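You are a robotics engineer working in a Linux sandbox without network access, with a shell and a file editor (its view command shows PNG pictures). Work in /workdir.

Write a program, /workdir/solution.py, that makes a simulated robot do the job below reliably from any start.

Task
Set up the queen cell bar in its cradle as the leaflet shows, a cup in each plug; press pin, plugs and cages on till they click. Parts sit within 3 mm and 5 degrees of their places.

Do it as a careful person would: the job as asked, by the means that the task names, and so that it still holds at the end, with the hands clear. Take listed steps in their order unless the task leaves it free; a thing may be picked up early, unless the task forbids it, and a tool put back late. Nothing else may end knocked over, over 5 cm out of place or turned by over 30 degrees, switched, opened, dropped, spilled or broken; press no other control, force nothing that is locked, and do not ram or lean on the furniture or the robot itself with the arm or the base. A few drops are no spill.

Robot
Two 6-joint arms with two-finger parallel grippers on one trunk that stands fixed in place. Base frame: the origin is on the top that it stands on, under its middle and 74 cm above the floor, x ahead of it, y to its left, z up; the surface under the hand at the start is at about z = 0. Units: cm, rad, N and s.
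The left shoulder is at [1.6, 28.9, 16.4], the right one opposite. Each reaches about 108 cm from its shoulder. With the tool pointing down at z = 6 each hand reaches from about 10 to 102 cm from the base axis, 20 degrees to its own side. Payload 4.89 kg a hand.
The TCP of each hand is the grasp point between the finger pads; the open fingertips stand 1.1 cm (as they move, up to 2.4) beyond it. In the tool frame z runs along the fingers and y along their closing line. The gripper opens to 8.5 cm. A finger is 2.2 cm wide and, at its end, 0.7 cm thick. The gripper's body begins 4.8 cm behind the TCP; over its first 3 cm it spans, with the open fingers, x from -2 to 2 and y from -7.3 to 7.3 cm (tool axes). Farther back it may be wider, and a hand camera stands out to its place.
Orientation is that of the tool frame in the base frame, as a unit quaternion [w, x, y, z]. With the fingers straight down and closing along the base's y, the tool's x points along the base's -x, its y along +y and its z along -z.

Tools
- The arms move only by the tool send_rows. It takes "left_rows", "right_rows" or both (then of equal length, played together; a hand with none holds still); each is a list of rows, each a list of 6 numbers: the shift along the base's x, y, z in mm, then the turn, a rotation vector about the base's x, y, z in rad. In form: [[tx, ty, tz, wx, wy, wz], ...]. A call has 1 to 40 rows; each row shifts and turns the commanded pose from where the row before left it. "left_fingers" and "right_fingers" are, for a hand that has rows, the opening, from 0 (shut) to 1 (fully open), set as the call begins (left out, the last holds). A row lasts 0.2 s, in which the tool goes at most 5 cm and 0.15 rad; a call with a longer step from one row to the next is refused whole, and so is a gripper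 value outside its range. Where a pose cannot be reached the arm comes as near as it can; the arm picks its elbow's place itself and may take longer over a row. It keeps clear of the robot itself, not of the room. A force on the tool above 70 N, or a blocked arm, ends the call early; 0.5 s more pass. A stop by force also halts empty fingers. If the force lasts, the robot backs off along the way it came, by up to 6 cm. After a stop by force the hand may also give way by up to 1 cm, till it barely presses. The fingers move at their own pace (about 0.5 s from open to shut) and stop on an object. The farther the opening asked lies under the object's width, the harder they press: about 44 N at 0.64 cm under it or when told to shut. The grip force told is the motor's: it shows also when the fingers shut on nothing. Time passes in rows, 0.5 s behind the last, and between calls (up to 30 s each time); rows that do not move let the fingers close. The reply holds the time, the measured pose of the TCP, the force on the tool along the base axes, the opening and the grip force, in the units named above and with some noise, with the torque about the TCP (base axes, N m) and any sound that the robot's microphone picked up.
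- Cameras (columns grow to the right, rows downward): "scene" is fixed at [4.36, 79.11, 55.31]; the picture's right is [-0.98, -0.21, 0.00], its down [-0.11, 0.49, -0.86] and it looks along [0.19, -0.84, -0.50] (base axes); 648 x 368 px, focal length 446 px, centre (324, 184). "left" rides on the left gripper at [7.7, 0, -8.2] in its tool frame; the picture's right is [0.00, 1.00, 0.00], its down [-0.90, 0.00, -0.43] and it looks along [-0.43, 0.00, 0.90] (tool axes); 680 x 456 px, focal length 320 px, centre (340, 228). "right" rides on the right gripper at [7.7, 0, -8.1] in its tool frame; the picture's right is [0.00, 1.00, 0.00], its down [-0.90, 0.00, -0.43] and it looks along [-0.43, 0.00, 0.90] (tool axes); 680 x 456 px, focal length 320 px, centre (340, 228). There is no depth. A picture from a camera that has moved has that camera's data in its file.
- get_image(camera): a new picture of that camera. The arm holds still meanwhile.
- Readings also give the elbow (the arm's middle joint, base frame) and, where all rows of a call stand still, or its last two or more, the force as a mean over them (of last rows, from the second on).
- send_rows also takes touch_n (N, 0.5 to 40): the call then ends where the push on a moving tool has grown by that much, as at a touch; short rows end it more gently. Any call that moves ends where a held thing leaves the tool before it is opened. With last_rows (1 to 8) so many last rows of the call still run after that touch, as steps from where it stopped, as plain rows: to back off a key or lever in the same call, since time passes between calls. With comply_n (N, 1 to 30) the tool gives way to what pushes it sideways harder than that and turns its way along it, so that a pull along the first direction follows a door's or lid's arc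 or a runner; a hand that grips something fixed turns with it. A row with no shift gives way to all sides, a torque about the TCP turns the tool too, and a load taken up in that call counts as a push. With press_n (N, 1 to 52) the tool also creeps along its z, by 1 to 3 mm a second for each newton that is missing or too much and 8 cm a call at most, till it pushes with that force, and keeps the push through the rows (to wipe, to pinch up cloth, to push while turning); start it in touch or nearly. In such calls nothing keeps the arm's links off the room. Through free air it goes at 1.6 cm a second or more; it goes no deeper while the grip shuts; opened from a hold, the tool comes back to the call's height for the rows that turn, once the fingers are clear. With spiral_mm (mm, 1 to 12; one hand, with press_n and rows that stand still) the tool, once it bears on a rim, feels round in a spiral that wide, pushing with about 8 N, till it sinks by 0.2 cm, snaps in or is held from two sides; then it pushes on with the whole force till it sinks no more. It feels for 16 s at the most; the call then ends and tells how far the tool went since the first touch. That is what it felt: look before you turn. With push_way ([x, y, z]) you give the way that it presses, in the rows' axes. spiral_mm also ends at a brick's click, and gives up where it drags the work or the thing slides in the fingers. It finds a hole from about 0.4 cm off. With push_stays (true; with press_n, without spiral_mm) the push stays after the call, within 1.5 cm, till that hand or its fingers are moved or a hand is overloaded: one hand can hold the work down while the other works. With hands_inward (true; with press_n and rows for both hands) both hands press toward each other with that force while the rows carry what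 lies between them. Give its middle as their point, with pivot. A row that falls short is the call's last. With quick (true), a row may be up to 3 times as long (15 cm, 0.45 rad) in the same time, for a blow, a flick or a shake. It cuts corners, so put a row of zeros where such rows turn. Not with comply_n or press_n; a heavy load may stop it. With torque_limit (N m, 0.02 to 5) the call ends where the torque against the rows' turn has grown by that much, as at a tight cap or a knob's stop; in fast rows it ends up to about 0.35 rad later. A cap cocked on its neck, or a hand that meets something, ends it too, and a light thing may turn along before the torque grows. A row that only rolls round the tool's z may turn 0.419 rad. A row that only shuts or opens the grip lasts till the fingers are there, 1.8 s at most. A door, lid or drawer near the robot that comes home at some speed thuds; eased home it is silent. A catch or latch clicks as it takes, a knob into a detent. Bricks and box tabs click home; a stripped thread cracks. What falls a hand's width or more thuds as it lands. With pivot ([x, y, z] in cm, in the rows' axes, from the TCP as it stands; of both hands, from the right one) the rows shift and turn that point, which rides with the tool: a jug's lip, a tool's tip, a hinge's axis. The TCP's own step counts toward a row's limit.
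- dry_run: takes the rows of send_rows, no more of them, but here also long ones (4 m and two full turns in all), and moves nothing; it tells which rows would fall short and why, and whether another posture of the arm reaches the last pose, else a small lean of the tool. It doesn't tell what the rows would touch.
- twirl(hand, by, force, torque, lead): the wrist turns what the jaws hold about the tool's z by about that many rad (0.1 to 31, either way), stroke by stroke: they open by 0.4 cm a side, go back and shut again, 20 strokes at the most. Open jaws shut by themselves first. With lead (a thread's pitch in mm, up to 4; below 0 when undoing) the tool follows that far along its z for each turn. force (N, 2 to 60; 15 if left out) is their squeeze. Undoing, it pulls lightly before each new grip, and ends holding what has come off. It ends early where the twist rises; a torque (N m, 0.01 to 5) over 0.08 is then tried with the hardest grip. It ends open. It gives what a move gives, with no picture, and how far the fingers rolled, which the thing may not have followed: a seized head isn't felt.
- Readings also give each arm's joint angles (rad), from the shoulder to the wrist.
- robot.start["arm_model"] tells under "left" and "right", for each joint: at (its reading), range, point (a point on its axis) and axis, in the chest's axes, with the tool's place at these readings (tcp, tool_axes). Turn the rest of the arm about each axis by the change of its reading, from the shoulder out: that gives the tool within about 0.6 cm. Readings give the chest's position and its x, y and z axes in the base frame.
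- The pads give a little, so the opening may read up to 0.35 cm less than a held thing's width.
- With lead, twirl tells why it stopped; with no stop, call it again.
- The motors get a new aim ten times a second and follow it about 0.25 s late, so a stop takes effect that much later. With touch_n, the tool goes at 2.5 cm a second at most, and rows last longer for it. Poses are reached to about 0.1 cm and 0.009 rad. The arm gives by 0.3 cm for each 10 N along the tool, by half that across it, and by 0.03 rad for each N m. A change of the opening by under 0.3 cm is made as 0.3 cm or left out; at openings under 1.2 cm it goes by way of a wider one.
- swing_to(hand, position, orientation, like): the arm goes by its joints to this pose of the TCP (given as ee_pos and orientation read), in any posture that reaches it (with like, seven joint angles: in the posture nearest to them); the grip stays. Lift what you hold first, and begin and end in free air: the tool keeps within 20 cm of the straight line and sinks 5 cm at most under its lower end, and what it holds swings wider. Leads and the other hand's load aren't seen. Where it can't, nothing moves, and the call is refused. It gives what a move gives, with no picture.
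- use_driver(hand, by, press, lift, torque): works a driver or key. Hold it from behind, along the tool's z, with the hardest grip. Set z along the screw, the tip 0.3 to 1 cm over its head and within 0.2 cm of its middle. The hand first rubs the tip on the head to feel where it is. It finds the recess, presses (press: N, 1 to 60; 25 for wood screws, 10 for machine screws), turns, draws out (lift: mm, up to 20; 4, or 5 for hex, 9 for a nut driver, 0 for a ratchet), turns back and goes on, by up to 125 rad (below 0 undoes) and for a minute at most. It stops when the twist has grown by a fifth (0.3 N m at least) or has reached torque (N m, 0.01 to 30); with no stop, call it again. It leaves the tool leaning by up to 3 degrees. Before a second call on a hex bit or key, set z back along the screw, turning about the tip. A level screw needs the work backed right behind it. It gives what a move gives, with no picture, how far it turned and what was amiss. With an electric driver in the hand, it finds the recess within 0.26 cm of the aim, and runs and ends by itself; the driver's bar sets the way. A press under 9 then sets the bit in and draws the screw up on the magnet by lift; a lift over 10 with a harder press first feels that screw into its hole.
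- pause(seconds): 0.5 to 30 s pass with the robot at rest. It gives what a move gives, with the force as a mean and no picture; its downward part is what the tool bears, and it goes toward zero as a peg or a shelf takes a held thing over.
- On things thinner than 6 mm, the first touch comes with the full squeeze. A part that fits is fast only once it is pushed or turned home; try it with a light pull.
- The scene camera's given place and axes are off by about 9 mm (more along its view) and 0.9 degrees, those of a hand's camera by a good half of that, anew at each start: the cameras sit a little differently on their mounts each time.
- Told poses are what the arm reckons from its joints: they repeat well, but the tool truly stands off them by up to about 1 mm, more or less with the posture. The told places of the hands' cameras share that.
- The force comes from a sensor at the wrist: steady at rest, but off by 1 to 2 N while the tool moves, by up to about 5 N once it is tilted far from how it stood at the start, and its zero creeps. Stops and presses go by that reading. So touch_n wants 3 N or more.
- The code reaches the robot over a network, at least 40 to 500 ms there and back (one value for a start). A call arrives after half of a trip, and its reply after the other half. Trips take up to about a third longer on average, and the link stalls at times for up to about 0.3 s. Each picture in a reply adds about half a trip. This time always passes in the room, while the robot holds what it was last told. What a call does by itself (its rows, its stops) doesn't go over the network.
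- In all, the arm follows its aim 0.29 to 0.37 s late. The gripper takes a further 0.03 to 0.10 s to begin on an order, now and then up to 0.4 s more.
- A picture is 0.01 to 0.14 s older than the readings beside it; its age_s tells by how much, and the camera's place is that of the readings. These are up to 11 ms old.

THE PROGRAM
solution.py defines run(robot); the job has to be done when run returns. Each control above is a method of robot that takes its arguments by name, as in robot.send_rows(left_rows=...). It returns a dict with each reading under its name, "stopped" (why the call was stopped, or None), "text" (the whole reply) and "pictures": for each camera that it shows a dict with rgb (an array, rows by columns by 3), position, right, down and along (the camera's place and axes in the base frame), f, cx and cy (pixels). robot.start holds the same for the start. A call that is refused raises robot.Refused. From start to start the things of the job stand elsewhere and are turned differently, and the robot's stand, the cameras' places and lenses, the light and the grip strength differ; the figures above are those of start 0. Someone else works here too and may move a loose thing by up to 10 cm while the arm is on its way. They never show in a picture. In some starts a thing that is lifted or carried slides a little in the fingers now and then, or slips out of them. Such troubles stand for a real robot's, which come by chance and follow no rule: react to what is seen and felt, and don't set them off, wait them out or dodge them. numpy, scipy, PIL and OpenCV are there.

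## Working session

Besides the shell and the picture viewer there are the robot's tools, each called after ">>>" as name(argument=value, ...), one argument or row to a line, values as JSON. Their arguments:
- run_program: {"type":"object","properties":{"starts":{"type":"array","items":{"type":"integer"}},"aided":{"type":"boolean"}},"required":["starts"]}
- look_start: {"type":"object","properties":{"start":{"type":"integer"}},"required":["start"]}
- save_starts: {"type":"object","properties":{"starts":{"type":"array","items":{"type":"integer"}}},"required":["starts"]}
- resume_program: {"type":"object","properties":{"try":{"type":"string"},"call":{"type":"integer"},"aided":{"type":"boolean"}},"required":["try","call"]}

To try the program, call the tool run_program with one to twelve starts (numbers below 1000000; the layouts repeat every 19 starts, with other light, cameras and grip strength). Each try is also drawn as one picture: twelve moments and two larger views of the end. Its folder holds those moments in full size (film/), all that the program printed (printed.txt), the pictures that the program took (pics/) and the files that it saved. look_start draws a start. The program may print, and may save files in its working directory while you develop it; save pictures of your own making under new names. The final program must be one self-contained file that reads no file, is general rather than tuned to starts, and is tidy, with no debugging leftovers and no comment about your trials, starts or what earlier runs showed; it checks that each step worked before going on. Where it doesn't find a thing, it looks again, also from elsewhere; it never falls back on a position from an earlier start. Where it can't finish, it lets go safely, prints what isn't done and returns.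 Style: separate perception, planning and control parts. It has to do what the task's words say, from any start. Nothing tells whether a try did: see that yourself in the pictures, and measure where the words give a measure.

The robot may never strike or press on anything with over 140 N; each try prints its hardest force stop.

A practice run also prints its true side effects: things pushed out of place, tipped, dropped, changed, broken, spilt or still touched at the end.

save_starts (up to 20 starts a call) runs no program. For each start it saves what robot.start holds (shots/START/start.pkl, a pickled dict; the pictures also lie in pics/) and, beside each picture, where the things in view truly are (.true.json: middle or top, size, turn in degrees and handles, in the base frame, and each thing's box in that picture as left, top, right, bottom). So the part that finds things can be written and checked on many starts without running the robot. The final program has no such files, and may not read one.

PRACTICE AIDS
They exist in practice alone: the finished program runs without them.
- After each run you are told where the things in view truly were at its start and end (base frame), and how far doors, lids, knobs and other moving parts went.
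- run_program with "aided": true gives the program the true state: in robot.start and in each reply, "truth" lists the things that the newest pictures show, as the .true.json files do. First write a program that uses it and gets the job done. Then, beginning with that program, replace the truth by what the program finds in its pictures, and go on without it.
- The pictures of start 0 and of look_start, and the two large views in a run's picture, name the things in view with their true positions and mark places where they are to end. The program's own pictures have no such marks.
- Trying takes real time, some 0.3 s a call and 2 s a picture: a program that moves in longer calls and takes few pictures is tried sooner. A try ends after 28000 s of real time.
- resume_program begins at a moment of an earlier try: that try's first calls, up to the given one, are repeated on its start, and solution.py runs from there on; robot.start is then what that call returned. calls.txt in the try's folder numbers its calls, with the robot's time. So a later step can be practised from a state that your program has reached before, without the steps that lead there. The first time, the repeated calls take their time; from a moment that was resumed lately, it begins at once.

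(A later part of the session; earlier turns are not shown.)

```bash
cd /workdir && cat src/f_grasp.py; cat rec.py; cat sm.py; cat ed.py; cat build.py; cat seg.sh
```

```text
@dataclass(eq=False)
class Grip:
    """How the hand holds a thing: the tool's pose in the thing's frame."""

    tool: Pose
    width: float
    merit: float = 0.0


def grip_at(tip, axes, width, merit):
    return Grip(Pose(np.asarray(tip, float) - fingertip(width) * axes[:, 2], axes), width, merit)


def side_grips(part, slant, stances, lowest, shallow, cramped):
    """Grips at a slant from the part's axis: the one whose pads cover most of its band, or if cramped those round it.

    The pads stay over the part's z = lowest, and shallow cm over the table in each of the stances.
    """
    axes = tool_axes(0, slant)
    tips = np.array(offsets(x=np.arange(-1.5, 1.5, 0.03), z=np.arange(-1, part.length + 1, 0.04)))[:, :3]
    pad = tips[:, None] + [x * axes[:, 0] - z * axes[:, 2] for x in (-PAD_HALF_WIDTH, PAD_HALF_WIDTH) for z in (0, 3)]
    over_table = {UPRIGHT: pad[..., 2], INVERTED: part.length - pad[..., 2],
                  LYING: part.radius + (1 if slant >= 0 else -1) * pad[..., 0]}
    allowed = np.all([over_table[stance].min(1) >= shallow for stance in stances], axis=0) & (pad[..., 2].min(1) >= lowest)
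    band = (np.arange(*part.band, 0.05)[:, None] * UP - tips[allowed, None]) @ axes
    depth = np.minimum(PAD_HALF_WIDTH - np.abs(band[..., 0]), np.minimum(-band[..., 2], 3 + band[..., 2]))
    covered = 0.05 * ((depth + 0.1) / 0.4).clip(0, 1).sum(1)
    tips, covered = tips[allowed][covered > 0.3], covered[covered > 0.3]
    if not len(tips):
        return []
    off_middle = np.linalg.norm(tips - 0.8 * axes[:, 2] - max(lowest + 1.4, part.length / 2) * UP, axis=1)
    chosen = [(covered.clip(max=1.8) - 0.02 * off_middle).argmax()]
    if cramped:
        ways = [np.array([np.cos(a), 0, np.sin(a)]) for a in np.arange(8) * np.pi / 4]
        aims = [tips[chosen[0]] + reach * part.length * way for way in ways for reach in (0.25, 0.5)]
        for aim in aims:
            nearest = np.linalg.norm(tips - aim, axis=1).argmin()
            if np.linalg.norm(tips[chosen] - tips[nearest], axis=1).min() > 0.15 * part.length:
                chosen.append(nearest)
    return [grip_at(tips[i], axes, part.width, 0.7 * np.log(min(covered[i], 1.5))) for i in chosen[cramped:]]


@functools.cache
def grips_for(shape, stances, to_seat, cramped):
    """The grips in which a thing can be taken from, and set down in, the given stances."""
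    if shape is BAR:
        return [grip_at((x, 0, BAR.floor + 0.4 * cramped + PAD_HALF_WIDTH * abs(np.sin(tilt))), tool_axes(0, tilt),
                        BAR.width, -0.08 * abs(x) - 1.5 * abs(tilt))
                for x in (0, 3.5, -3.5, 6.5, -6.5, 9.5, -9.5) for tilt in (0, 0.3, -0.3, 0.6, -0.6)]
    grips = []
    for degrees, shallow in itertools.product([*range(-165, 181, 15), 55, 65, 70], (0.1, 1.15)):
        leans = [{UPRIGHT: abs(degrees), LYING: abs(90 - abs(degrees)), INVERTED: 180 - abs(degrees)}[stance]
                 for stance in stances + (UPRIGHT,) * to_seat]
        if max(leans) <= 75 and (shallow < 1 or shape is CAGE and LYING in stances):
            for grip in side_grips(shape, np.radians(degrees), stances, shape.floor if to_seat else -np.inf, shallow, cramped):
                grip.merit -= 0.3 * np.sum(np.radians(leans) ** 2) + 0.3 * (degrees < 0) * to_seat + 0.3 * (shallow > 1)
                grips.append(grip)
    if set(stances) == {LYING} and not to_seat:
        for side, height in itertools.product((1, -1), (0.15, shape.radius - 0.3)):
            axes = np.column_stack([(0, side, 0), (0, 0, side), (1, 0, 0)])
            grips.append(grip_at((shape.radius - height, 0, shape.length / 2), axes, shape.length, -1.0 - height / 3))
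    return grips


def stand_off(tool, distance):
    """Back from a grasp, on a line from which the camera sees between the fingers."""
    return tool.shifted(distance * (-tool.axis if tool.R[2, 0] > 0 else UP))


def viewpoint(point, distance, yaw, tilt):
    """The tool pose at which the camera looks at a point from this distance, clear of the fingers."""
    axes = tool_axes(yaw, tilt)
    return Pose(point - axes @ CAMERA_MOUNT.apply(np.array([0, -2, distance])), axes)


@dataclass(eq=False)
class Stop:
    """One end of a transfer: the thing's pose, turned about its own axis as it suits the arm."""

    pose: Pose
    opening: float
    merit: float


@dataclass(eq=False)
class Transfer:
    arm: str
    thing: Thing
    grip: Grip
    pick: Stop
    place: Stop
    to_seat: bool

    @property
    def merit(self):
        return self.grip.merit + self.pick.merit + self.place.merit


class Planner:
    """Chooses arm and grip so that a thing can be both taken and put where it belongs."""

    STAND_OFF = 6.0
    LEAST_ROOM = -0.25
    GOOD_MERIT = 1.0

    def __init__(self, models, resting_spheres, bench):
        self.models, self.resting_spheres, self.bench = models, resting_spheres, bench
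        self.shunned = []  # tool poses at which something went wrong

    def clearance(self, arm, without=None, seat=None):
        """Room for one arm while the other rests.  What lies under a seat is left out: the grips keep over it."""
        points = self.bench.obstacles(without)
        if seat is not None:
            under = points[:, 2] < seat.pose.p[2] + seat.shape.short + seat.shape.floor
            points = points[~(under & (np.linalg.norm(points[:, :2] - seat.pose.p[:2], axis=1) < 3))]
        other = next(spheres for name, spheres in self.resting_spheres.items() if name != arm)
        return Clearance(self.models[arm], other, points)

    def clearance_at(self, arm, thing):
        """Room for taking a thing, which may be perched on its seat."""
        return self.clearance(arm, thing, thing if thing.pose.p[2] > RAIL_TOP - 0.2 else None)

    def best_stop(self, clearance, shape, poses, grip):
        """Of some poses of a thing, the one at which the hand has most room to hold it, come and go; or None."""
        best = None
        for slack, cost in ((1.3, 0.0), (0.6, 0.25)):
            opening = min(grip.width + slack, FULL_OPENING)
            tools = [pose @ grip.tool for pose in poses]
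            room, body, q = clearance.measure(*stacked(tools), opening)
            usable = np.flatnonzero((room > self.LEAST_ROOM) & (body > 0))
            if not len(usable):
                continue
            ways = [[stand_off(tools[i], d) for d in (1.5, 3.5, self.STAND_OFF)]
                    + [tools[i].shifted(z * UP) for z in (2, self.STAND_OFF)] for i in usable]
            rooms, bodies, _ = clearance.measure(*stacked(sum(ways, [])), opening)
            room = np.minimum(room[usable], rooms.reshape(len(usable), -1).min(1))
            body = np.minimum(body[usable], bodies.reshape(len(usable), -1).min(1))
            merit = (room.clip(max=1.0) + 5 * room.clip(max=0.1) + 0.15 * body.clip(max=3) - cost
                     - 0.03 * q[usable, 5] ** 2 - 0.3 * np.cos(q[usable, 4]) ** 2)
            merit -= [1.5 * sum(tools[i].is_near(pose, 1.5, 0.4) for pose in self.shunned) for i in usable]
            merit[(room < self.LEAST_ROOM) | (body < 0)] = -np.inf
            i = merit.argmax()
            if merit[i] > (best.merit if best else -np.inf):
                best = Stop(poses[usable[i]], opening, merit[i])
            if best and room[i] > 0.7:
                break
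        return best

    @staticmethod
    def spun(shape, pose):
        """The poses in which a thing looks as it does in this one."""
        count = 24 if shape is not BAR and abs(pose.axis[2]) > 0.5 else 2
        return [pose @ level_pose(0, 0, 0, 2 * np.pi * i / count) for i in range(count)]

    def transfers(self, thing, targets, to_seat, without=None, cramped=False):
        """All feasible ways to bring a thing to one of the target poses, the best first."""
        shape = thing.shape
        stances = (thing.stance,) if to_seat else (thing.stance, round(targets[0].axis[2]))
        places = [pose.shifted(to_seat * shape.short * UP) for target in targets for pose in self.spun(shape, target)]
        found = []
        for arm in self.models:
            at_pick = self.clearance_at(arm, without or thing)
            at_place = self.clearance(arm, without or thing, Thing(shape, targets[0]) if to_seat else None)
            for grip in sorted(grips_for(shape, stances, to_seat, cramped), key=lambda grip: -grip.merit):
                if any(other.arm == arm and other.merit > grip.merit + 3.6 for other in found):
                    break
                pick = self.best_stop(at_pick, shape, self.spun(shape, thing.pose), grip)
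                place = pick and self.best_stop(at_place, shape, places, grip)
                if place:
                    found.append(Transfer(arm, thing, grip, pick, place, to_seat))
        return sorted(found, key=lambda transfer: -transfer.merit)

    def free_spots(self, shape, stance, without=None):
        """Resting poses in the open, on the near side of the bench, the roomiest first."""
        points = self.bench.obstacles(without)
        tree = cKDTree(np.vstack([points[:, :2], *(model.base[:2] for model in self.models.values())]))
        spots = np.array(offsets(x=np.arange(16, 52, 2.0), y=np.arange(-36, 37, 2.0)))[:, :2]
        yaws = [0.0] if shape is not BAR and stance != LYING else np.arange(8) * np.pi / 4
        outlines = np.array([shape.resting(stance, 0, 0, yaw).apply(shape.spheres[:, :3])[:, :2] for yaw in yaws])
        room = tree.query(spots[:, None, None] + outlines)[0].min(2)
        merit = room.clip(max=8) - 0.04 * np.abs(spots - (30, 0)).sum(1)[:, None]
        poses = []
        while len(poses) < 3 * len(yaws) and merit.max() > 2:
            i = merit.max(1).argmax()
            poses += [shape.resting(stance, *spots[i], yaw) for yaw, spare in zip(yaws, room[i]) if spare > 3]
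            merit[np.linalg.norm(spots - spots[i], axis=1) < 12] = 0
        return poses

    def relocation(self, thing, seat):
        """A move to the open table from where the thing can go to its seat, and the lesser merit of the two moves."""
        shape, options = thing.shape, [(-np.inf, None)]
        for stance in [s for s in shape.stances if s != INVERTED and abs(s - thing.stance) < 2]:
            onward = [(ways[0].merit, pose) for pose in self.free_spots(shape, stance, thing)
                      if (ways := self.transfers(Thing(shape, pose), [seat], True, thing))]
            merits = sorted((merit for merit, _ in onward), reverse=True)
            for cramped, merit in itertools.product((False, True), merits[:1] + merits[::-7][::-1]):
                if max(option[0] for option in options) < min(merit - 0.2, self.GOOD_MERIT if cramped else np.inf):
                    ways = self.transfers(thing, [pose for other, pose in onward if other >= merit], False, None, cramped)
                    options += [(min(merit, way.merit), way) for way in ways]
        return max(options, key=lambda option: option[0])

    def next_transfer(self, shape, seat, busy_arm):
        """The best move toward filling a seat, or None.  The arm that is out is kept in use if it does as well."""
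        things = self.bench.loose_ones(shape)
        perched = [thing for thing in things if thing.overlaps(Thing(shape, seat))]
        ways = [way for thing in perched or things for way in self.transfers(thing, [seat], True)]
        best = max(ways, key=lambda way: way.merit + 0.3 * (way.arm == busy_arm), default=None)
        if best and (perched or best.merit > self.GOOD_MERIT):
            return best
        for thing in things:
            merit, way = self.relocation(thing, seat)
            if merit > (best.merit + 0.8 if best else -np.inf):
                return way
        return best

    def way_to_table(self, arm, shape, grip):
        """Where a held thing can be set down, or None."""
        clearance = self.clearance(arm)
        for stance in shape.stances:
            poses = [pose for spot in self.free_spots(shape, stance) for pose in self.spun(shape, spot)]
            stop = self.best_stop(clearance, shape, poses, grip) if poses else None
            if stop:
                return stop
        return None

    def pressing_poses(self, thing, busy_arm):
        """Pairs of arm and tool pose at which the shut fingertips lie on a seated part's top, the best first."""
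        tip = thing.pose.p + (thing.shape.length + fingertip(0)) * UP
        poses = [Pose(tip, tool_axes(yaw)) for yaw in np.arange(12) * np.pi / 6]
        rows = []
        for arm in self.models:
            room, body, q = self.clearance(arm).measure(*stacked(poses), 0.0)
            merit = room.clip(max=1) + 0.1 * body.clip(max=3) - 0.03 * q[:, 5] ** 2 + 0.5 * (arm == busy_arm)
            rows += [(merit[i], arm, poses[i]) for i in np.flatnonzero((room > self.LEAST_ROOM) & (body > 0))]
        return [row[1:] for row in sorted(rows, key=lambda row: -row[0])[:4]]

    def viewpoints(self, point, distance, angles, opening):
        """Rows of merit, arm and tool pose for looking at a point, given pairs of yaw and tilt."""
        poses = [viewpoint(point, distance, yaw, tilt) for yaw, tilt in angles]
        rows = []
        for arm in self.models:
            room, body, q = self.clearance(arm).measure(*stacked(poses), opening)
            merit = 0.4 * room + 0.1 * body.clip(max=3) - 0.03 * q[:, 5] ** 2
            rows += [(merit[i] - 0.5 * abs(angles[i][1] - angles[0][1]), arm, poses[i])
                     for i in np.flatnonzero((room > 1.2) & (body > 0.3))]
        return rows
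# development recorder (never part of the final program)
import pickle,time,sys
np.set_printoptions(suppress=True,linewidth=200,precision=2)
_run=run
def _pk(t): return (getattr(t.shape,'name','leaflet'),t.pose.p,t.pose.R,t.detail)
def run(robot):
    LOG=open('log.txt','w'); REC=open('rec.pkl','wb'); S=dict(n=0,truth=None,job=None,t=0)
    def log(*a): print(*a,file=LOG,flush=True)
    def rec(**k): pickle.dump(k,REC); REC.flush()
    class Proxy:
        Refused=robot.Refused; start=robot.start
        def send_rows(s,**k):
            r=robot.send_rows(**k); h='left' if 'left_rows' in k else 'right'; S['t']=r['time_s']
            o={a:b for a,b in k.items() if 'rows' not in a}
            if o or r['stopped'] or r.get('heard') or 'leant' in r['text']:
                ex={a:b for a,b in r.items() if 'went' in a or a=='heard' or 'leant' in a or 'reach' in a}
                log('    send',r['time_s'],h,o,'->',r[h+'_ee_pos'],'F',r[h+'_ft_force'],'w',r[h+'_opening'],r[h+'_grasp_force'],ex,(r['stopped'] or '')[:110].replace('the force on the tool changed by as much as was asked; the commanded pose now lies on','TOUCH'))
            return r
        def dry_run(s,**k):
            r=robot.dry_run(**k)
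            if 'fall short' in r['text']: log('    DRY refused',r['text'][:300])
            return r
        def get_image(s,**k):
            r=robot.get_image(**k); S['n']+=1; S['truth']=r.get('truth'); S['pic']={a:b for a,b in r['pictures'][k['camera']].items() if a!='rgb'}; return r
    G=globals(); NM={'bar':'cell bar','cup':'cell cup','plug':'cup plug','cage':'queen cage','pin':'year pin'}
    def true(t):
        T=[x for x in S['truth'] or [] if x['name']==NM[t.shape.name]]
        if not T: return ''
        x=min(T,key=lambda x:np.linalg.norm(x['centre']-t.middle)); return f"err {t.middle-x['centre']} true {x['centre']} yaw {x['yaw']} tilt {x['tilt']}"
    def wrapf(obj,name,after=None,before=None):
        d=G if obj is None else None; f=G[name] if obj is None else getattr(obj,name)
        def g(*a,**k):
            if before: before(*a,**k)
            t=time.process_time(); r=f(*a,**k)
            if after: after(r,time.process_time()-t,*a,**k)
            return r
        if obj is None: G[name]=g
        else: setattr(obj,name,g)
    def a_view(v,dt,arm,o):
        v.n=S['n']; rec(kind='view',n=v.n,hand=arm.name,pic=S['pic'],tool=(v.tool.p,v.tool.R),opening=v.opening,spheres=v.robot_spheres,truth=S['truth'],t=S['t'],
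            cam=(v.camera.correction.p,v.camera.correction.R,v.camera.lift,v.camera.table_tone))
    wrapf(Arm,'view',a_view)
    for nm in ('locate_resting','locate_held','locate_seated'):
        def a_loc(s,dt,v,t,*a,nm=nm):
            if sys._getframe(2).f_code.co_name in ('likeliest','<listcomp>'): return
            log(f'  {nm} #{v.n} {t.shape.name} off {s.offset} sup {s.support:.2f} shown {s.shown:.2f} {dt:.1f}s',true(s.thing),'GUESS '+true(t).split('true')[0] if nm=='locate_held' else ''); rec(kind=nm,n=v.n,thing=_pk(t),found=_pk(s.thing),support=s.support,offset=s.offset)
        wrapf(None,nm,a_loc)
    def a_in(r,dt,b,v,*a): rec(kind='bench',n=v.n,fixed=[_pk(t) for t in b.fixed],loose=[_pk(t) for t in b.loose],seated=[_pk(t) for t in b.seated],bare=np.packbits(b.bare),covered=np.packbits(b.covered))
    wrapf(Bench,'take_in',a_in)
    def ang(p): return np.degrees(tool_angles(p.R)).round()[:2]
    def a_plan(w,dt,P,shape,seat,arm):
        log(f'PLAN t={S["t"]} {shape.name} seat {seat.p} loose {len(P.bench.loose_ones(shape))}/{len(P.bench.loose)} {dt:.1f}s',w and f'{w.arm} {"seat" if w.to_seat else "RELOC"} at {w.thing.middle} st {w.thing.stance} m={w.merit:.2f} g={w.grip.merit:.2f} w={w.grip.width} pick {ang(w.pick.pose@w.grip.tool)} {w.pick.merit:.2f} o={w.pick.opening:.1f} place {ang(w.place.pose@w.grip.tool)} {w.place.merit:.2f} o={w.place.opening:.1f}')
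    wrapf(Planner,'next_transfer',a_plan)
    wrapf(None,'calibrate',lambda r,dt,V,c:log('calibrate',len(V),r[0].p,round(np.degrees(r[0].yaw),2),round(r[1],2),'corr',V[0].camera.correction.p,'lift',V[0].camera.lift))
    wrapf(Arm,'press_home',lambda r,dt,a,home,*x:log(f'  press_home {x[0].name} h={r:.2f} clicked={a.clicked} lateral {(a.pose.p-home.p)[:2]}'))
    wrapf(Arm,'press_on',lambda r,dt,a,home,*x:log(f'  press_on h={r:.2f} clicked={a.clicked}'))
    wrapf(Job,'search',before=lambda j,s:log('SEARCH',s.name,j.last_seen))
    wrapf(Job,'survey',lambda r,dt,j:log('survey done',S['t'],sorted(t.shape.name for t in j.bench.loose)))
    init=Setback.__init__
    def sb(s,m): init(s,m); log('SETBACK',S['t'],'#%d'%S['n'],m)
    Setback.__init__=sb
    _run(Proxy()); log('END',S['t'],S['n'],'cpu',round(time.process_time()))
# summary of runs: in-hand errors of the guess, presses, setbacks
import sys,glob,re,numpy as np
for d in sorted(glob.glob(f'/workdir/runs/{sys.argv[1]}*')):
    print('==',d[14:])
    for l in open(d+'/log.txt'):
        l=l.rstrip()
        if 'locate_held' in l:
            f=lambda k:np.array(re.search(k+r' \[([^\]]*)\]',l).group(1).split(),float) if re.search(k+r' \[',l) else np.zeros(3)
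            g,o=f('GUESS err'),f('off'); m=re.search(r'tilt (\d+)',l); tilt=int(m.group(1)) if m else -1
            if np.linalg.norm(g)>.25 or np.linalg.norm(o*(1,0,.7,0,2,0))>.22 or tilt>2 and tilt<85: print(l[2:200])
        elif 'press_on' in l and ('False' in l or 'pin' not in last): print(l)
        elif 'press_home' in l:
            last=l
            h=float(re.search(r'h=(\S+)',l).group(1))
            if abs(h)>.25 and 'pin' not in l and 'cage' not in l or h>.55: print(l)
        elif re.search('SETBACK|DRY',l) and 'no hand has room' not in l: print(l[:200])
        elif 'survey done' in l and l.count("'")!=28: print(l)
        elif 'calibrate' in l and float(l.split('corr')[0].split()[-1])<.72: print(l)
def sub(p,*pairs):
    p='/workdir/'+p; s=open(p).read()
    for a,b in pairs:
        if isinstance(a,tuple):
            assert s.count(a[0])==1,(p,a[0],s.count(a[0])); i=s.index(a[0]); j=s.index(a[1],i+1) if a[1] else len(s); s=s[:i]+b+s[j:]
        else:
            assert s.count(a)==1,(p,a,s.count(a)); s=s.replace(a,b)
    open(p,'w').write(s)
import sys,glob
tail=sys.argv[1:] 
src=''.join(open(f).read() for f in sorted(glob.glob('/workdir/src/*.py')))
open('/workdir/core.py','w').write(src)
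open('/workdir/solution.py','w').write(src+''.join('\n\n'+open(t).read() for t in tail))
#!/bin/bash
# seg.sh run startpattern endpattern
for d in runs/$1*; do echo == $d; awk "/$2/{f=1} f{print} /$3/{f=0}" $d/log.txt | sed -E 's/stopped in row [0-9]+ \([a-z]+ hand\): //; s/the force on the tool changed by as much as was asked.*/TOUCH/; s/.push_way.: .0, 0, -1.//; s/it sank and bears.*/SANK/; s/.the [a-z]+ tool went since the first touch.:/went/; s/    send//; s/(right|left) //; s/[{}'"'"']//g' | cut -c1-${4:-200}; done
```

```bash
cd /workdir && ls runs | tail -8; for d in runs/019* runs/020*; do echo == $d; cat $d/printed.txt | head -60; done; tail -50 solution.py
```

```text
018_start16
018_start17
018_start18
018_start27
018_start6
018_start7
019_start17
020_start13
== runs/019_start17
== runs/020_start13
import numpy as np
np.set_printoptions(suppress=True,precision=2,linewidth=200)
def run(robot):
    st=robot.start; h=min(('left','right'),key=lambda h:st[h+'_ee_pos'][2]); S=dict(st)
    L=open('log.txt','w')
    def send(rows,**k):
        r=robot.send_rows(**{h+'_rows':[list(map(float,x)) for x in rows]},**k); S.update(r); return r
    P=lambda:np.array(S[h+'_ee_pos']); Z=[0]*6
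    def to(p,**k): return send([[*(10*(p-P())),0,0,0],Z],**k)
    p0=P(); send([Z]*3); F0=np.array(S[h+'_ft_force'])
    for dx,dy in [(0,0),(.1,0),(.2,0),(.35,0),(-.1,0),(-.2,0),(-.35,0),(0,.1),(0,.2),(0,.35),(0,-.1),(0,-.2),(0,-.35),(.1,.1),(.1,-.1),(-.1,.1),(-.1,-.1)]:
        g=p0+(dx,dy,0); to(g+(0,0,.6)); to(g); a=P()
        send([[0,0,-1,0,0,0]]*3+[Z]); b=P()
        r=send([Z]*8,press_n=4,push_way=[0,0,-1]); r=send([Z]*4,press_n=4,push_way=[0,0,-1])
        print((dx,dy),'before',b-p0,'at',P()-p0,'F',np.array(S[h+'_ft_force'])-F0,r.get('heard',''),file=L,flush=True)
        to(np.r_[P()[:2],p0[2]])
```

```bash
cd /workdir && for d in runs/016* runs/017* runs/018*; do echo == $d; awk '/PLAN.* pin /{f=1} f{print} /PLAN.* plug /{f=0}' $d/log.txt | grep -E "PLAN.* pin |press_home pin|spiral|press_on" | head -8 | sed -E 's/    send//; s/.push_way.: .0, 0, -1.//' | cut -c1-260; done
```

```text
== runs/016_start0
PLAN t=185.0 pin seat [37.47  0.05  2.8 ] loose 1/13 0.5s left seat at [ 41.67 -35.77   0.79] st 0 m=1.16 g=-1.43 w=1.58 pick [-65. -25.] 1.95 o=2.9 place [-75.  65.] 0.64 o=2.9
 244.2 left {'press_n': 25.0, 'spiral_mm': 3, } -> [37.95, -1.81, 5.6] F [0.8, -0.5, 0.5] w 1.57 44.1 {'the left tool went since the first touch': [0.01, -0.22, -0.8], 'heard': 'snap'} stopped in row 3 (left hand): it sank and bears again, or is held from two 
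== runs/017_start1
PLAN t=150.0 pin seat [ 37.52 -19.94   2.8 ] loose 1/13 9.4s right RELOC at [ 20.47 -44.03   0.79] st 0 m=2.61 g=-0.65 w=1.58 pick [-71.  60.] 1.50 o=2.9 place [-45.  60.] 1.76 o=2.9
PLAN t=199.2 pin seat [ 37.52 -19.94   2.8 ] loose 1/13 9.1s right seat at [ 21.8  -10.31   0.79] st 0 m=0.84 g=-1.43 w=1.58 pick [-46. -25.] 1.73 o=2.9 place [-75.  65.] 0.54 o=2.9
 244.2 right {'spiral_mm': 3, 'press_n': 25.0, } -> [38.05, -21.99, 5.49] F [-0.4, -1.1, 1.2] w 1.56 26.6 {'the right tool went since the first touch': [-0.01, -0.1, -0.82], 'heard': 'snap'} stopped in row 3 (right hand): it sank and bears again, or is held fr
== runs/017_start2
PLAN t=132.0 pin seat [37.48 -4.99  2.8 ] loose 1/14 9.1s left seat at [ 37.34 -39.09   0.79] st 0 m=0.72 g=-1.43 w=1.58 pick [-57. -25.] 1.68 o=2.9 place [-75.  65.] 0.47 o=2.9
 191.6 left {'spiral_mm': 3, 'press_n': 25.0, } -> [38.15, -6.91, 5.46] F [0.6, 2.1, 1.3] w 1.6 28.4 {'the left tool went since the first touch': [0.12, -0.01, -0.78], 'heard': 'snap'} stopped in row 3 (left hand): it sank and bears again, or is held from two 
== runs/017_start3
PLAN t=137.7 pin seat [32.5  -4.97  2.8 ] loose 1/13 8.3s right RELOC at [25.83 -6.35  0.79] st 0 m=3.78 g=0.07 w=1.58 pick [-6.  0.] 1.93 o=2.9 place [180.   0.] 1.78 o=2.9
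PLAN t=191.1 pin seat [32.5  -4.97  2.8 ] loose 1/13 0.4s right seat at [47.98 20.7   0.79] st 0 m=1.13 g=-1.43 w=1.58 pick [ -0. -25.] 1.89 o=2.9 place [75. 65.] 0.66 o=2.9
 238.1 right {'spiral_mm': 3, 'press_n': 25.0, } -> [32.91, -3.16, 5.59] F [4.0, -1.6, 2.4] w 1.56 24.4 {'the right tool went since the first touch': [-0.05, 0.18, -0.68], 'heard': 'snap'} stopped in row 3 (right hand): it sank and bears again, or is held from
== runs/017_start4
PLAN t=112.6 pin seat [ 37.52 -10.04   2.8 ] loose 1/13 10.3s left seat at [ 24.91 -32.85   0.79] st 0 m=0.49 g=-1.43 w=1.58 pick [-72. -25.] 1.55 o=2.9 place [75. 65.] 0.36 o=2.9
 159.7 left {'spiral_mm': 3, 'press_n': 25.0, } -> [38.07, -8.08, 5.49] F [2.7, -3.6, 5.0] w 1.6 24.9 {'the left tool went since the first touch': [0.03, 0.07, -0.78], 'heard': 'snap'} stopped in row 3 (left hand): it sank and bears again, or is held from two 
== runs/017_start5
PLAN t=135.2 pin seat [32.55 -4.97  2.8 ] loose 1/13 8.5s right RELOC at [ 18.07 -28.75   0.79] st 0 m=3.32 g=-0.16 w=1.58 pick [108.  30.] 1.54 o=2.9 place [45. 30.] 1.95 o=2.9
PLAN t=180.5 pin seat [32.55 -4.97  2.8 ] loose 1/13 0.3s right seat at [19.1  -3.23  0.79] st 0 m=1.16 g=-1.43 w=1.58 pick [ 46. -25.] 1.92 o=2.9 place [75. 65.] 0.66 o=2.9
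 215.8 right {'spiral_mm': 3, 'press_n': 25.0, } -> [32.93, -2.86, 5.56] F [0.3, 0.2, 2.8] w 1.56 43.3 {'the right tool went since the first touch': [-0.04, 0.14, -0.71], 'heard': 'snap'} stopped in row 3 (right hand): it sank and bears again, or is held from 
== runs/017_start6
PLAN t=131.8 pin seat [37.52  0.05  2.8 ] loose 1/13 10.1s None
PLAN t=155.6 pin seat [37.52  0.05  2.8 ] loose 1/13 9.6s None
PLAN t=167.1 pin seat [37.52  0.05  2.8 ] loose 1/13 10.3s None
PLAN t=179.2 pin seat [37.52  0.05  2.8 ] loose 1/13 9.5s None
PLAN t=190.7 pin seat [37.52  0.05  2.8 ] loose 1/13 9.4s None
PLAN t=202.1 pin seat [37.52  0.05  2.8 ] loose 1/13 9.3s None
PLAN t=213.3 pin seat [37.52  0.05  2.8 ] loose 1/13 9.7s None
PLAN t=224.9 pin seat [37.52  0.05  2.8 ] loose 1/13 9.8s None
== runs/017_start7
PLAN t=144.2 pin seat [ 37.44 -10.01   2.8 ] loose 1/13 9.6s right seat at [ 50.82 -38.16   0.79] st 0 m=0.99 g=-1.43 w=1.58 pick [ 92. -25.] 1.77 o=2.9 place [75. 65.] 0.64 o=2.9
 221.7 right {'spiral_mm': 3, 'press_n': 25.0, } -> [37.68, -8.43, 5.88] F [2.9, 0.9, 0.8] w 1.6 24.4 {'the right tool went since the first touch': [-0.16, -0.27, -0.53]} stopped in row 3 (right hand): it sank and bears again, or is held from two sides; the co
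== runs/017_start9
PLAN t=130.2 pin seat [37.54  0.01  2.8 ] loose 1/13 12.3s left RELOC at [ 42.63 -13.76   0.79] st 0 m=1.36 g=-0.25 w=1.58 pick [-151.  -35.] -0.33 o=2.2 place [-45. -35.] 1.95 o=2.9
PLAN t=149.4 pin seat [37.54  0.01  2.8 ] loose 1/13 13.1s right RELOC at [ 43.28 -13.42   0.79] st 0 m=1.99 g=0.07 w=1.58 pick [28.  0.] -0.03 o=2.2 place [45. -0.] 1.95 o=2.9
PLAN t=174.5 pin seat [37.54  0.01  2.8 ] loose 1/13 11.9s right RELOC at [ 42.64 -13.77   0.79] st 0 m=1.47 g=-0.16 w=1.58 pick [28. 30.] -0.28 o=2.9 place [90. 30.] 1.91 o=2.9
PLAN t=218.2 pin seat [37.54  0.01  2.8 ] loose 1/13 9.9s right seat at [ 23.44 -12.02   0.79] st 0 m=0.95 g=-1.43 w=1.58 pick [-91. -25.] 1.74 o=2.9 place [75. 65.] 0.64 o=2.9
 272.7 right {'spiral_mm': 3, 'press_n': 25.0, } -> [37.91, 1.9, 5.53] F [0.4, -4.2, 2.3] w 1.56 27.3 {'the right tool went since the first touch': [-0.17, 0.05, -0.78], 'heard': 'snap'} stopped in row 3 (right hand): it sank and bears again, or is held from t
== runs/018_start10
PLAN t=141.4 pin seat [32.53 -5.01  2.8 ] loose 1/13 11.5s right RELOC at [ 26.34 -14.54   0.79] st 0 m=2.06 g=0.07 w=1.58 pick [-116.   -0.] 0.44 o=2.2 place [135.  -0.] 1.55 o=2.9
PLAN t=194.1 pin seat [32.53 -5.01  2.8 ] loose 1/13 0.5s left seat at [16.16 23.92  0.79] st 0 m=2.67 g=-1.06 w=1.58 pick [-45.  60.] 1.90 o=2.9 place [-90. -30.] 1.84 o=2.9
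 253.8 left {'spiral_mm': 3, 'press_n': 12.0, } -> [32.61, -3.47, 6.2] F [-0.5, -0.1, 2.0] w 1.59 23.9 {'the left tool went since the first touch': [0.08, 0.05, -0.34]} stopped in row 3 (left hand): it sank and bears again, or is held from two sides; the comma
  press_home pin h=0.47 clicked=False lateral [0.09 0.01]
  press_on h=-0.01 clicked=True
== runs/018_start11
PLAN t=145.4 pin seat [37.48  0.    2.8 ] loose 1/13 0.5s left seat at [ 42.57 -36.41   0.79] st 0 m=1.48 g=-0.79 w=1.58 pick [-19. -25.] 1.37 o=2.9 place [-75.  65.] 0.90 o=2.9
 203.6 left {'spiral_mm': 3, 'press_n': 12.0, } -> [37.82, -1.68, 5.68] F [-1.2, 1.1, 1.2] w 1.6 25.6 {'the left tool went since the first touch': [-0.17, 0.24, -0.27]} stopped in row 3 (left hand): it sank and bears again, or is held from two sides; the comma
  press_home pin h=0.37 clicked=False lateral [-0.16  0.25]
  press_on h=-0.02 clicked=True
== runs/018_start12
PLAN t=153.7 pin seat [ 32.51 -34.95   2.8 ] loose 1/13 0.5s right seat at [ 42.54 -50.11   0.79] st 0 m=2.09 g=-1.06 w=1.58 pick [ 49. -35.] 1.72 o=2.9 place [-90.  55.] 1.43 o=2.9
 219.3 right {'spiral_mm': 3, 'press_n': 12.0, } -> [32.46, -36.88, 5.85] F [1.4, -0.4, 7.9] w 1.6 38.7 {'the right tool went since the first touch': [-0.08, -0.04, -0.2]} 
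  press_home pin h=0.32 clicked=False lateral [-0.09 -0.08]
  press_on h=-0.05 clicked=True
== runs/018_start13
PLAN t=176.6 pin seat [ 37.51 -10.03   2.8 ] loose 1/13 0.8s left seat at [ 44.72 -21.74   0.79] st 0 m=1.96 g=-1.06 w=1.58 pick [-86. -35.] 1.56 o=2.9 place [-90.  55.] 1.46 o=2.9
 239.9 left {'spiral_mm': 3, 'press_n': 12.0, } -> [37.56, -11.65, 5.86] F [-2.7, 2.3, 9.8] w 1.55 25.6 {'the left tool went since the first touch': [0.06, 0.3, -0.28]} 
  press_home pin h=0.41 clicked=False lateral [0.03 0.31]
== runs/018_start14
PLAN t=146.8 pin seat [32.49 -4.99  2.8 ] loose 1/13 0.6s left seat at [ 24.87 -22.58   0.79] st 0 m=1.24 g=-0.79 w=1.58 pick [171. -25.] 1.09 o=2.9 place [-75.  65.] 0.94 o=2.9
 194.3 left {'spiral_mm': 3, 'press_n': 12.0, } -> [32.92, -6.81, 5.54] F [2.8, -0.5, 0.8] w 1.61 36.6 {'the left tool went since the first touch': [-0.09, 0.15, -0.38]} stopped in row 3 (left hand): it sank and bears again, or is held from two sides; the comm
  press_home pin h=0.28 clicked=False lateral [-0.08  0.15]
  press_on h=-0.01 clicked=True
== runs/018_start15
PLAN t=129.6 pin seat [37.51  0.08  2.8 ] loose 1/13 14.1s right RELOC at [ 27.4  -30.49   0.79] st 0 m=3.47 g=0.03 w=1.58 pick [ 9. 15.] 1.95 o=2.9 place [135.  15.] 1.50 o=2.9
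PLAN t=184.1 pin seat [37.51  0.08  2.8 ] loose 1/13 0.7s right seat at [16.19 -3.68  0.79] st 0 m=2.46 g=-1.06 w=1.58 pick [-45.  60.] 1.71 o=2.9 place [ 90. -30.] 1.82 o=2.9
 224.1 right {'spiral_mm': 3, 'press_n': 12.0, } -> [37.52, -1.24, 6.31] F [2.2, 1.3, 0.1] w 1.55 24.3 {'the right tool went since the first touch': [-0.05, 0.0, -0.13]} stopped in row 3 (right hand): it sank and bears again, or is held from two sides; the com
  press_home pin h=0.40 clicked=False lateral [0.   0.01]
  press_on h=-0.02 clicked=True
== runs/018_start16
PLAN t=146.2 pin seat [37.56 -9.99  2.8 ] loose 1/13 14.7s right RELOC at [ 32.25 -26.81   0.79] st 0 m=2.09 g=-1.05 w=2.0 pick [2. 0.] 1.22 o=3.3 place [-0.  0.] 1.92 o=3.3
PLAN t=209.9 pin seat [37.56 -9.99  2.8 ] loose 1/13 0.6s left seat at [26.21 12.03  0.79] st 0 m=2.61 g=-1.06 w=1.58 pick [-90.  60.] 1.83 o=2.9 place [-90. -30.] 1.84 o=2.9
 264.4 left {'spiral_mm': 3, 'press_n': 12.0, } -> [37.5, -8.58, 6.28] F [0.9, -1.1, 0.4] w 1.57 40.2 {'the left tool went since the first touch': [-0.1, -0.11, -0.36]} stopped in row 3 (left hand): it sank and bears again, or is held from two sides; the comma
  press_home pin h=0.51 clicked=False lateral [-0.07 -0.05]
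  press_on h=-0.01 clicked=True
== runs/018_start17
PLAN t=144.0 pin seat [ 37.51 -19.99   2.8 ] loose 1/13 0.5s right seat at [ 47.28 -47.19   0.79] st 0 m=2.52 g=-1.06 w=1.58 pick [-77.  60.] 1.84 o=2.9 place [ 90. -30.] 1.75 o=2.9
 215.4 right {'spiral_mm': 3, 'press_n': 12.0, } -> [37.69, -21.34, 6.28] F [-10.0, 5.4, 7.6] w 1.55 29.1 {'the right tool went since the first touch': [0.17, 0.18, -0.19]} 
  press_home pin h=0.45 clicked=False lateral [0.2  0.14]
PLAN t=232.7 pin seat [ 37.51 -19.99   2.8 ] loose 1/13 14.6s None
PLAN t=250.4 pin seat [ 37.51 -19.99   2.8 ] loose 1/13 14.5s None
PLAN t=266.9 pin seat [ 37.51 -19.99   2.8 ] loose 1/13 14.8s None
PLAN t=284.0 pin seat [ 37.51 -19.99   2.8 ] loose 1/13 14.4s None
PLAN t=300.4 pin seat [ 37.51 -19.99   2.8 ] loose 1/13 14.1s None
== runs/018_start18
PLAN t=118.5 pin seat [37.5  -9.98  2.8 ] loose 1/13 0.6s right seat at [ 57.85 -32.86   0.79] st 0 m=1.74 g=-0.79 w=1.58 pick [ 42. -25.] 1.63 o=2.9 place [75. 65.] 0.90 o=2.9
 181.5 right {'spiral_mm': 3, 'press_n': 12.0, } -> [37.83, -8.27, 5.65] F [7.6, -1.0, 0.8] w 1.59 39.0 {'the right tool went since the first touch': [-0.19, -0.19, -0.21]} 
  press_home pin h=0.35 clicked=False lateral [-0.18 -0.21]
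  press_on h=-0.03 clicked=True
== runs/018_start27
PLAN t=149.6 pin seat [32.53 -0.07  2.8 ] loose 1/13 11.6s right RELOC at [ 35.78 -28.14   0.79] st 0 m=3.79 g=0.07 w=1.58 pick [-129.   -0.] 1.80 o=2.9 place [90.  0.] 1.92 o=2.9
PLAN t=211.7 pin seat [32.53 -0.07  2.8 ] loose 1/13 0.6s right seat at [ 20.43 -16.06   0.79] st 0 m=2.60 g=-1.06 w=1.58 pick [90. 60.] 1.84 o=2.9 place [ 90. -30.] 1.82 o=2.9
 251.0 right {'spiral_mm': 3, 'press_n': 12.0, } -> [32.55, -1.6, 6.24] F [0.0, 1.0, 2.4] w 1.55 36.5 {'the right tool went since the first touch': [-0.02, -0.01, -0.35]} stopped in row 3 (right hand): it sank and bears again, or is held from two sides; the co
  press_home pin h=0.36 clicked=False lateral [-0.01 -0.06]
  press_on h=-0.02 clicked=True
== runs/018_start6
PLAN t=140.1 pin seat [37.52  0.05  2.8 ] loose 1/13 16.8s left RELOC at [ 42.58 -14.85   0.79] st 0 m=2.26 g=-0.38 w=1.58 pick [-18.  -0.] 0.85 o=2.2 place [-135.   -0.] 1.79 o=2.9
PLAN t=201.5 pin seat [37.52  0.05  2.8 ] loose 1/13 0.4s left seat at [ 16.15 -10.11   0.79] st 0 m=2.39 g=-1.06 w=1.58 pick [45. 60.] 1.64 o=2.9 place [-90. -30.] 1.82 o=2.9
 248.2 left {'spiral_mm': 3, 'press_n': 12.0, } -> [37.47, 1.44, 6.27] F [1.8, -2.7, 1.7] w 1.57 43.0 {'the left tool went since the first touch': [-0.08, 0.07, -0.22]} stopped in row 3 (left hand): it sank and bears again, or is held from two sides; the comma
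  press_home pin h=0.49 clicked=False lateral [-0.07 -0.02]
  press_on h=0.05 clicked=True
== runs/018_start7
PLAN t=165.1 pin seat [ 37.44 -10.01   2.8 ] loose 1/13 0.5s right seat at [ 50.82 -38.09   0.79] st 0 m=2.48 g=-1.06 w=1.58 pick [-88.  60.] 1.76 o=2.9 place [ 90. -30.] 1.78 o=2.9
 235.6 right {'spiral_mm': 3, 'press_n': 12.0, } -> [37.42, -11.06, 6.3] F [1.6, -0.6, -0.8] w 1.6 34.5 {'the right tool went since the first touch': [0.0, 0.33, -0.2]} stopped in row 3 (right hand): it sank and bears again, or is held from two sides; the comm
  press_home pin h=0.49 clicked=False lateral [0.03 0.36]
  press_on h=-0.06 clicked=True
```

```bash
cd /workdir && cat runs/019_start17/log.txt; echo; cat runs/020_start13/log.txt; for s in 13 17 7 6; do awk '/PLAN.* pin /{f=1} f{print} /press_home pin/{if(f)exit}' runs/018_start$s/log.txt | tail -16 | sed -E 's/    send//; s/.push_way.: .0, 0, -1.//; s/stopped in row [0-9]+ \([a-z]+ hand\): //' | cut -c1-230; echo; done
```

```text
(0, 0) before [ 0.    0.02 -0.34] at [ 0.01 -0.01 -0.54] F [-1.9  0.5  3.7] 
(0.1, 0) before [ 0.12 -0.08 -0.31] at [ 0.05 -0.02 -0.51] F [-4.9 -1.2  4.1] 
(0.2, 0) before [ 0.23  0.04 -0.32] at [ 0.26  0.02 -0.36] F [-1.3 -0.1  3.7] 
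(0.35, 0) before [ 0.4  -0.03 -0.31] at [ 0.44 -0.06 -0.35] F [-1.8 -0.1  4.3] 
(-0.1, 0) before [-0.06  0.04 -0.3 ] at [-0.01  0.   -0.58] F [-2.7  0.3  6.5] 
(-0.2, 0) before [-0.2  -0.05 -0.27] at [-0.1  -0.06 -0.54] F [1.  1.6 5.5] 
(-0.35, 0) before [-0.38  0.03 -0.32] at [-0.36  0.01 -0.36] F [-1.6 -0.3  3.9] 
(0, 0.1) before [-0.02  0.1  -0.29] at [ 0.01  0.09 -0.6 ] F [-2.6  0.2  4. ] 
(0, 0.2) before [ 0.08  0.21 -0.29] at [ 0.02  0.2  -0.58] F [-2.4 -0.3  3.9] 
(0, 0.35) before [ 0.03  0.4  -0.28] at [ 0.08  0.42 -0.41] F [-1.5 -0.3  3.8] 
(0, -0.1) before [-0.07 -0.14 -0.34] at [-0.02 -0.15 -0.41] F [-2.2 -0.1  7. ] 
(0, -0.2) before [ 0.04 -0.19 -0.33] at [ 0.07 -0.2  -0.42] F [-2.   0.2  6.9] 
(0, -0.35) before [ 0.   -0.33 -0.33] at [ 0.01 -0.35 -0.4 ] F [-2.6  0.   6.7] 
(0.1, 0.1) before [ 0.13  0.1  -0.34] at [ 0.05  0.1  -0.44] F [-3.9  0.5  4.5] 
(0.1, -0.1) before [ 0.07 -0.07 -0.33] at [ 0.09 -0.06 -0.44] F [-1.6  0.3  4. ] 
(-0.1, 0.1) before [-0.12  0.08 -0.3 ] at [-0.04  0.07 -0.59] F [-1.5  0.8  4.8] 
(-0.1, -0.1) before [-0.03 -0.13 -0.23] at [-0.02 -0.14 -0.43] F [-2.5 -0.1  7.6] 

(0, 0) before [ 0.05 -0.09 -0.27] at [ 0.04 -0.09 -0.36] F [0.  0.7 4.4] 
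(0.1, 0) before [ 0.08  0.01 -0.23] at [ 0.05 -0.01 -0.35] F [-0.6  0.7  3.4] 
(0.2, 0) before [ 0.1  -0.02 -0.19] at [ 0.11 -0.01 -0.23] F [-3.8 -0.4  4. ] 
(0.35, 0) before [ 0.35 -0.06 -0.21] at [ 0.35 -0.07 -0.21] F [-0.3  0.4  3.9] 
(-0.1, 0) before [-0.13 -0.04 -0.22] at [-0.13 -0.04 -0.22] F [-0.2  0.6  3.8] 
(-0.2, 0) before [-0.15 -0.02 -0.21] at [-0.15 -0.03 -0.21] F [0.5 0.6 3.8] 
(-0.35, 0) before [-0.33 -0.03 -0.21] at [-0.33 -0.04 -0.22] F [0.2 0.4 3.8] 
(0, 0.1) before [ 0.06  0.08 -0.26] at [ 0.07  0.09 -0.4 ] F [-0.3  0.7  3.4] 
(0, 0.2) before [ 0.02  0.13 -0.22] at [ 0.    0.15 -0.42] F [-0.5  0.5  3.9] 
(0, 0.35) before [-0.08  0.42 -0.21] at [-0.08  0.41 -0.22] F [-0.2  1.   5.9] 
(0, -0.1) before [ 0.03 -0.1  -0.24] at [ 0.03 -0.11 -0.25] F [-0.2  0.7  6.3] 
(0, -0.2) before [-0.02 -0.2  -0.24] at [-0.02 -0.21 -0.24] F [0.4 1.  4.1] 
(0, -0.35) before [-0.01 -0.43 -0.22] at [-0.01 -0.44 -0.22] F [-0.1  0.5  4.1] 
(0.1, 0.1) before [ 0.04  0.07 -0.25] at [ 0.06  0.08 -0.37] F [0.1 0.5 3.7] 
(0.1, -0.1) before [ 0.14 -0.1  -0.22] at [ 0.14 -0.11 -0.23] F [0.2 0.8 4.2] 
(-0.1, 0.1) before [-0.06  0.06 -0.23] at [-0.05  0.08 -0.44] F [1.  0.5 3.5] 
(-0.1, -0.1) before [-0.14 -0.13 -0.24] at [-0.14 -0.14 -0.25] F [0.3 0.4 6.1] 
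PLAN t=176.6 pin seat [ 37.51 -10.03   2.8 ] loose 1/13 0.8s left seat at [ 44.72 -21.74   0.79] st 0 m=1.96 g=-1.06 w=1.58 pick [-86. -35.] 1.56 o=2.9 place [-90.  55.] 1.46 o=2.9
 180.6 left {'left_fingers': 0.3388235294117647} -> [28.19, -13.61, 11.37] F [0.9, 0.1, 2.2] w 2.88 0.0 {} 
  locate_resting #23 pin off [ 0. -0. -0.  0.  0.  0.] sup 0.68 shown 1.00 0.1s err [ 0.06  0.   -0.01] true [44.7, -21.7, 0.8] yaw -85.0 tilt 90 
 190.8 left {'touch_n': 6} -> [44.51, -19.96, 3.66] F [-0.2, -0.6, 0.8] w 2.88 0.1 {} 
 197.6 left {'touch_n': 5} -> [44.64, -19.9, 2.72] F [-0.2, -1.1, 0.8] w 2.88 0.1 {} 
 199.1 left {'touch_n': 5} -> [44.62, -19.99, 2.72] F [0.1, -1.0, 0.6] w 2.88 0.0 {} 
 201.0 left {'left_fingers': 0.0} -> [44.63, -19.99, 2.73] F [-0.4, -1.0, 0.5] w 1.58 26.1 {} 
  locate_held #24 pin off [-0.02  0.02  0.   -0.   -0.07 -0.  ] sup 0.56 shown 1.00 0.3s err [-0.02  0.03  0.01] true [37.5, -10.1, 7.1] yaw -92.0 tilt 1 GUESS err [-0.04  0.08  0.06] 
 215.6 left {'touch_n': 4} -> [37.61, -11.95, 6.6] F [0.5, -0.5, 0.0] w 1.58 25.7 {} 
 222.2 left {'touch_n': 4} -> [37.5, -11.95, 6.2] F [1.3, -0.6, 1.0] w 1.58 25.8 {} the force on the tool changed by as much as was asked; the commanded pose now li
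 239.9 left {'spiral_mm': 3, 'press_n': 12.0, } -> [37.56, -11.65, 5.86] F [-2.7, 2.3, 9.8] w 1.55 25.6 {'the left tool went since the first touch': [0.06, 0.3, -0.28]} 
  press_home pin h=0.41 clicked=False lateral [0.03 0.31]

PLAN t=144.0 pin seat [ 37.51 -19.99   2.8 ] loose 1/13 0.5s right seat at [ 47.28 -47.19   0.79] st 0 m=2.52 g=-1.06 w=1.58 pick [-77.  60.] 1.84 o=2.9 place [ 90. -30.] 1.75 o=2.9
 161.6 right {'right_fingers': 0.3388235294117647} -> [8.46, -13.21, 60.17] F [0.2, 1.0, -0.4] w 2.92 0.1 {} 
  locate_resting #23 pin off [ 0.  0. -0.  0.  0. -0.] sup 0.81 shown 1.00 0.1s err [-0.05 -0.01 -0.01] true [47.4, -47.2, 0.8] yaw 103.0 tilt 90 
 171.4 right {'touch_n': 6} -> [47.92, -50.1, 2.76] F [-1.1, 0.1, -1.9] w 2.92 0.0 {} 
 177.0 right {'touch_n': 5} -> [47.79, -49.24, 2.24] F [-1.0, 0.6, -2.5] w 2.92 0.1 {} 
 178.7 right {'right_fingers': 0.0} -> [47.79, -49.24, 2.23] F [-1.0, 0.1, -1.9] w 1.58 29.0 {} 
  locate_held #24 pin off [-0.04 -0.    0.13 -0.   -0.02  0.  ] sup 0.74 shown 1.00 0.5s err [-0.02  0.13 -0.03] true [37.4, -20.0, 7.2] yaw -92.0 tilt 0 GUESS err [-0.02  0.02  0.05] 
 192.2 right {'touch_n': 4} -> [37.51, -21.51, 6.93] F [-0.1, 1.0, -1.0] w 1.58 28.9 {} 
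 198.0 right {'touch_n': 4} -> [37.51, -21.49, 6.54] F [-0.7, 0.5, 0.1] w 1.58 28.8 {} the force on the tool changed by as much as was asked; the commanded pose now l
 215.4 right {'spiral_mm': 3, 'press_n': 12.0, } -> [37.69, -21.34, 6.28] F [-10.0, 5.4, 7.6] w 1.55 29.1 {'the right tool went since the first touch': [0.17, 0.18, -0.19]} 
  press_home pin h=0.45 clicked=False lateral [0.2  0.14]

PLAN t=165.1 pin seat [ 37.44 -10.01   2.8 ] loose 1/13 0.5s right seat at [ 50.82 -38.09   0.79] st 0 m=2.48 g=-1.06 w=1.58 pick [-88.  60.] 1.76 o=2.9 place [ 90. -30.] 1.78 o=2.9
 183.8 right {'right_fingers': 0.3388235294117647} -> [8.66, -13.29, 60.04] F [-0.2, 0.5, -0.3] w 2.91 0.0 {} 
  locate_resting #23 pin off [ 0.  0. -0.  0.  0. -0.] sup 0.73 shown 1.00 0.1s err [ 0.   -0.01 -0.01] true [50.8, -38.1, 0.8] yaw 92.0 tilt 90 
 195.2 right {'touch_n': 6} -> [50.98, -41.0, 2.8] F [4.1, 0.6, -1.8] w 2.91 0.0 {} 
 201.7 right {'touch_n': 5} -> [50.89, -40.22, 2.21] F [4.1, 0.0, -1.8] w 2.91 0.1 {} 
 203.1 right {'touch_n': 5} -> [50.9, -40.1, 2.22] F [4.0, 0.5, -2.1] w 2.91 0.0 {} 
 204.9 right {'right_fingers': 0.0} -> [50.9, -40.11, 2.22] F [4.0, 0.5, -2.3] w 1.6 34.6 {} 
  locate_held #24 pin off [ 0.03  0.03  0.09  0.   -0.02 -0.  ] sup 0.62 shown 1.00 0.3s err [-0.    0.13 -0.03] true [37.4, -10.2, 7.2] yaw -92.0 tilt 0 GUESS err [0.02 0.1  0.06] 
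 220.0 right {'touch_n': 4} -> [37.32, -11.47, 6.91] F [1.7, 0.0, -0.8] w 1.6 35.0 {} 
 226.0 right {'touch_n': 4} -> [37.45, -11.4, 6.7] F [2.9, 0.8, -0.1] w 1.6 34.7 {} the force on the tool changed by as much as was asked; the commanded pose now l
 235.6 right {'spiral_mm': 3, 'press_n': 12.0, } -> [37.42, -11.06, 6.3] F [1.6, -0.6, -0.8] w 1.6 34.5 {'the right tool went since the first touch': [0.0, 0.33, -0.2]} it sank and bears again, or is held from two sides; the comma
  press_home pin h=0.49 clicked=False lateral [0.03 0.36]

  locate_held #25 pin off [ 0.02 -0.07  0.07 -0.    0.01 -0.  ] sup 0.59 shown 1.00 0.3s err [ 0.05  0.05 -0.08] true [15.9, -10.0, 4.9] yaw -42.0 tilt 90 GUESS err [ 0.09 -0.02 -0.02] 
 198.0 left {'touch_n': 3} -> [15.51, -10.51, 2.43] F [0.3, 0.0, 0.6] w 1.57 42.6 {} the force on the tool changed by as much as was asked; the commanded pose now li
 199.7 left {'left_fingers': 0.3388235294117647} -> [15.51, -10.51, 2.43] F [0.3, 0.1, 0.1] w 2.93 0.3 {} 
PLAN t=201.5 pin seat [37.52  0.05  2.8 ] loose 1/13 0.4s left seat at [ 16.15 -10.11   0.79] st 0 m=2.39 g=-1.06 w=1.58 pick [45. 60.] 1.64 o=2.9 place [-90. -30.] 1.82 o=2.9
 203.7 left {'left_fingers': 0.3388235294117647} -> [15.49, -10.51, 8.44] F [-0.3, -0.1, -1.7] w 2.93 0.1 {} 
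 211.6 left {'left_fingers': 0.3388235294117647} -> [21.24, -5.04, 5.35] F [-0.7, -1.2, 1.8] w 2.93 0.1 {} 
  locate_resting #27 pin off [-0.  0. -0.  0. -0.  0.] sup 0.76 shown 1.00 0.0s err [ 0.09  0.08 -0.01] true [16.1, -10.2, 0.8] yaw -45.0 tilt 90 
 213.6 left {'left_fingers': 0.3388235294117647} -> [21.24, -5.04, 5.35] F [-0.4, -1.4, 1.7] w 2.93 0.3 {} 
 217.5 left {'touch_n': 6} -> [18.3, -8.19, 2.72] F [0.3, -0.5, 2.1] w 2.93 0.1 {} 
 223.1 left {'touch_n': 5} -> [17.59, -8.73, 2.19] F [0.2, -0.8, 2.4] w 2.93 0.1 {} 
 224.8 left {'left_fingers': 0.0} -> [17.6, -8.72, 2.19] F [0.0, -0.6, 2.8] w 1.57 42.2 {} 
  locate_held #28 pin off [-0.05  0.04  0.29  0.   -0.01 -0.  ] sup 0.72 shown 1.00 0.3s err [ 0.07 -0.26 -0.11] true [37.6, 0.1, 7.2] yaw 99.0 tilt 0 GUESS err [ 0.02 -0.07  0.1 ] 
 236.2 left {'touch_n': 4} -> [37.55, 1.52, 6.82] F [0.4, -2.0, 1.2] w 1.57 42.9 {} 
 239.2 left {'touch_n': 4} -> [37.53, 1.4, 6.52] F [0.9, -2.0, 2.4] w 1.57 42.9 {} the force on the tool changed by as much as was asked; the commanded pose now li
 248.2 left {'spiral_mm': 3, 'press_n': 12.0, } -> [37.47, 1.44, 6.27] F [1.8, -2.7, 1.7] w 1.57 43.0 {'the left tool went since the first touch': [-0.08, 0.07, -0.22]} it sank and bears again, or is held from two sides; the comma
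  press_home pin h=0.49 clicked=False lateral [-0.07 -0.02]
```

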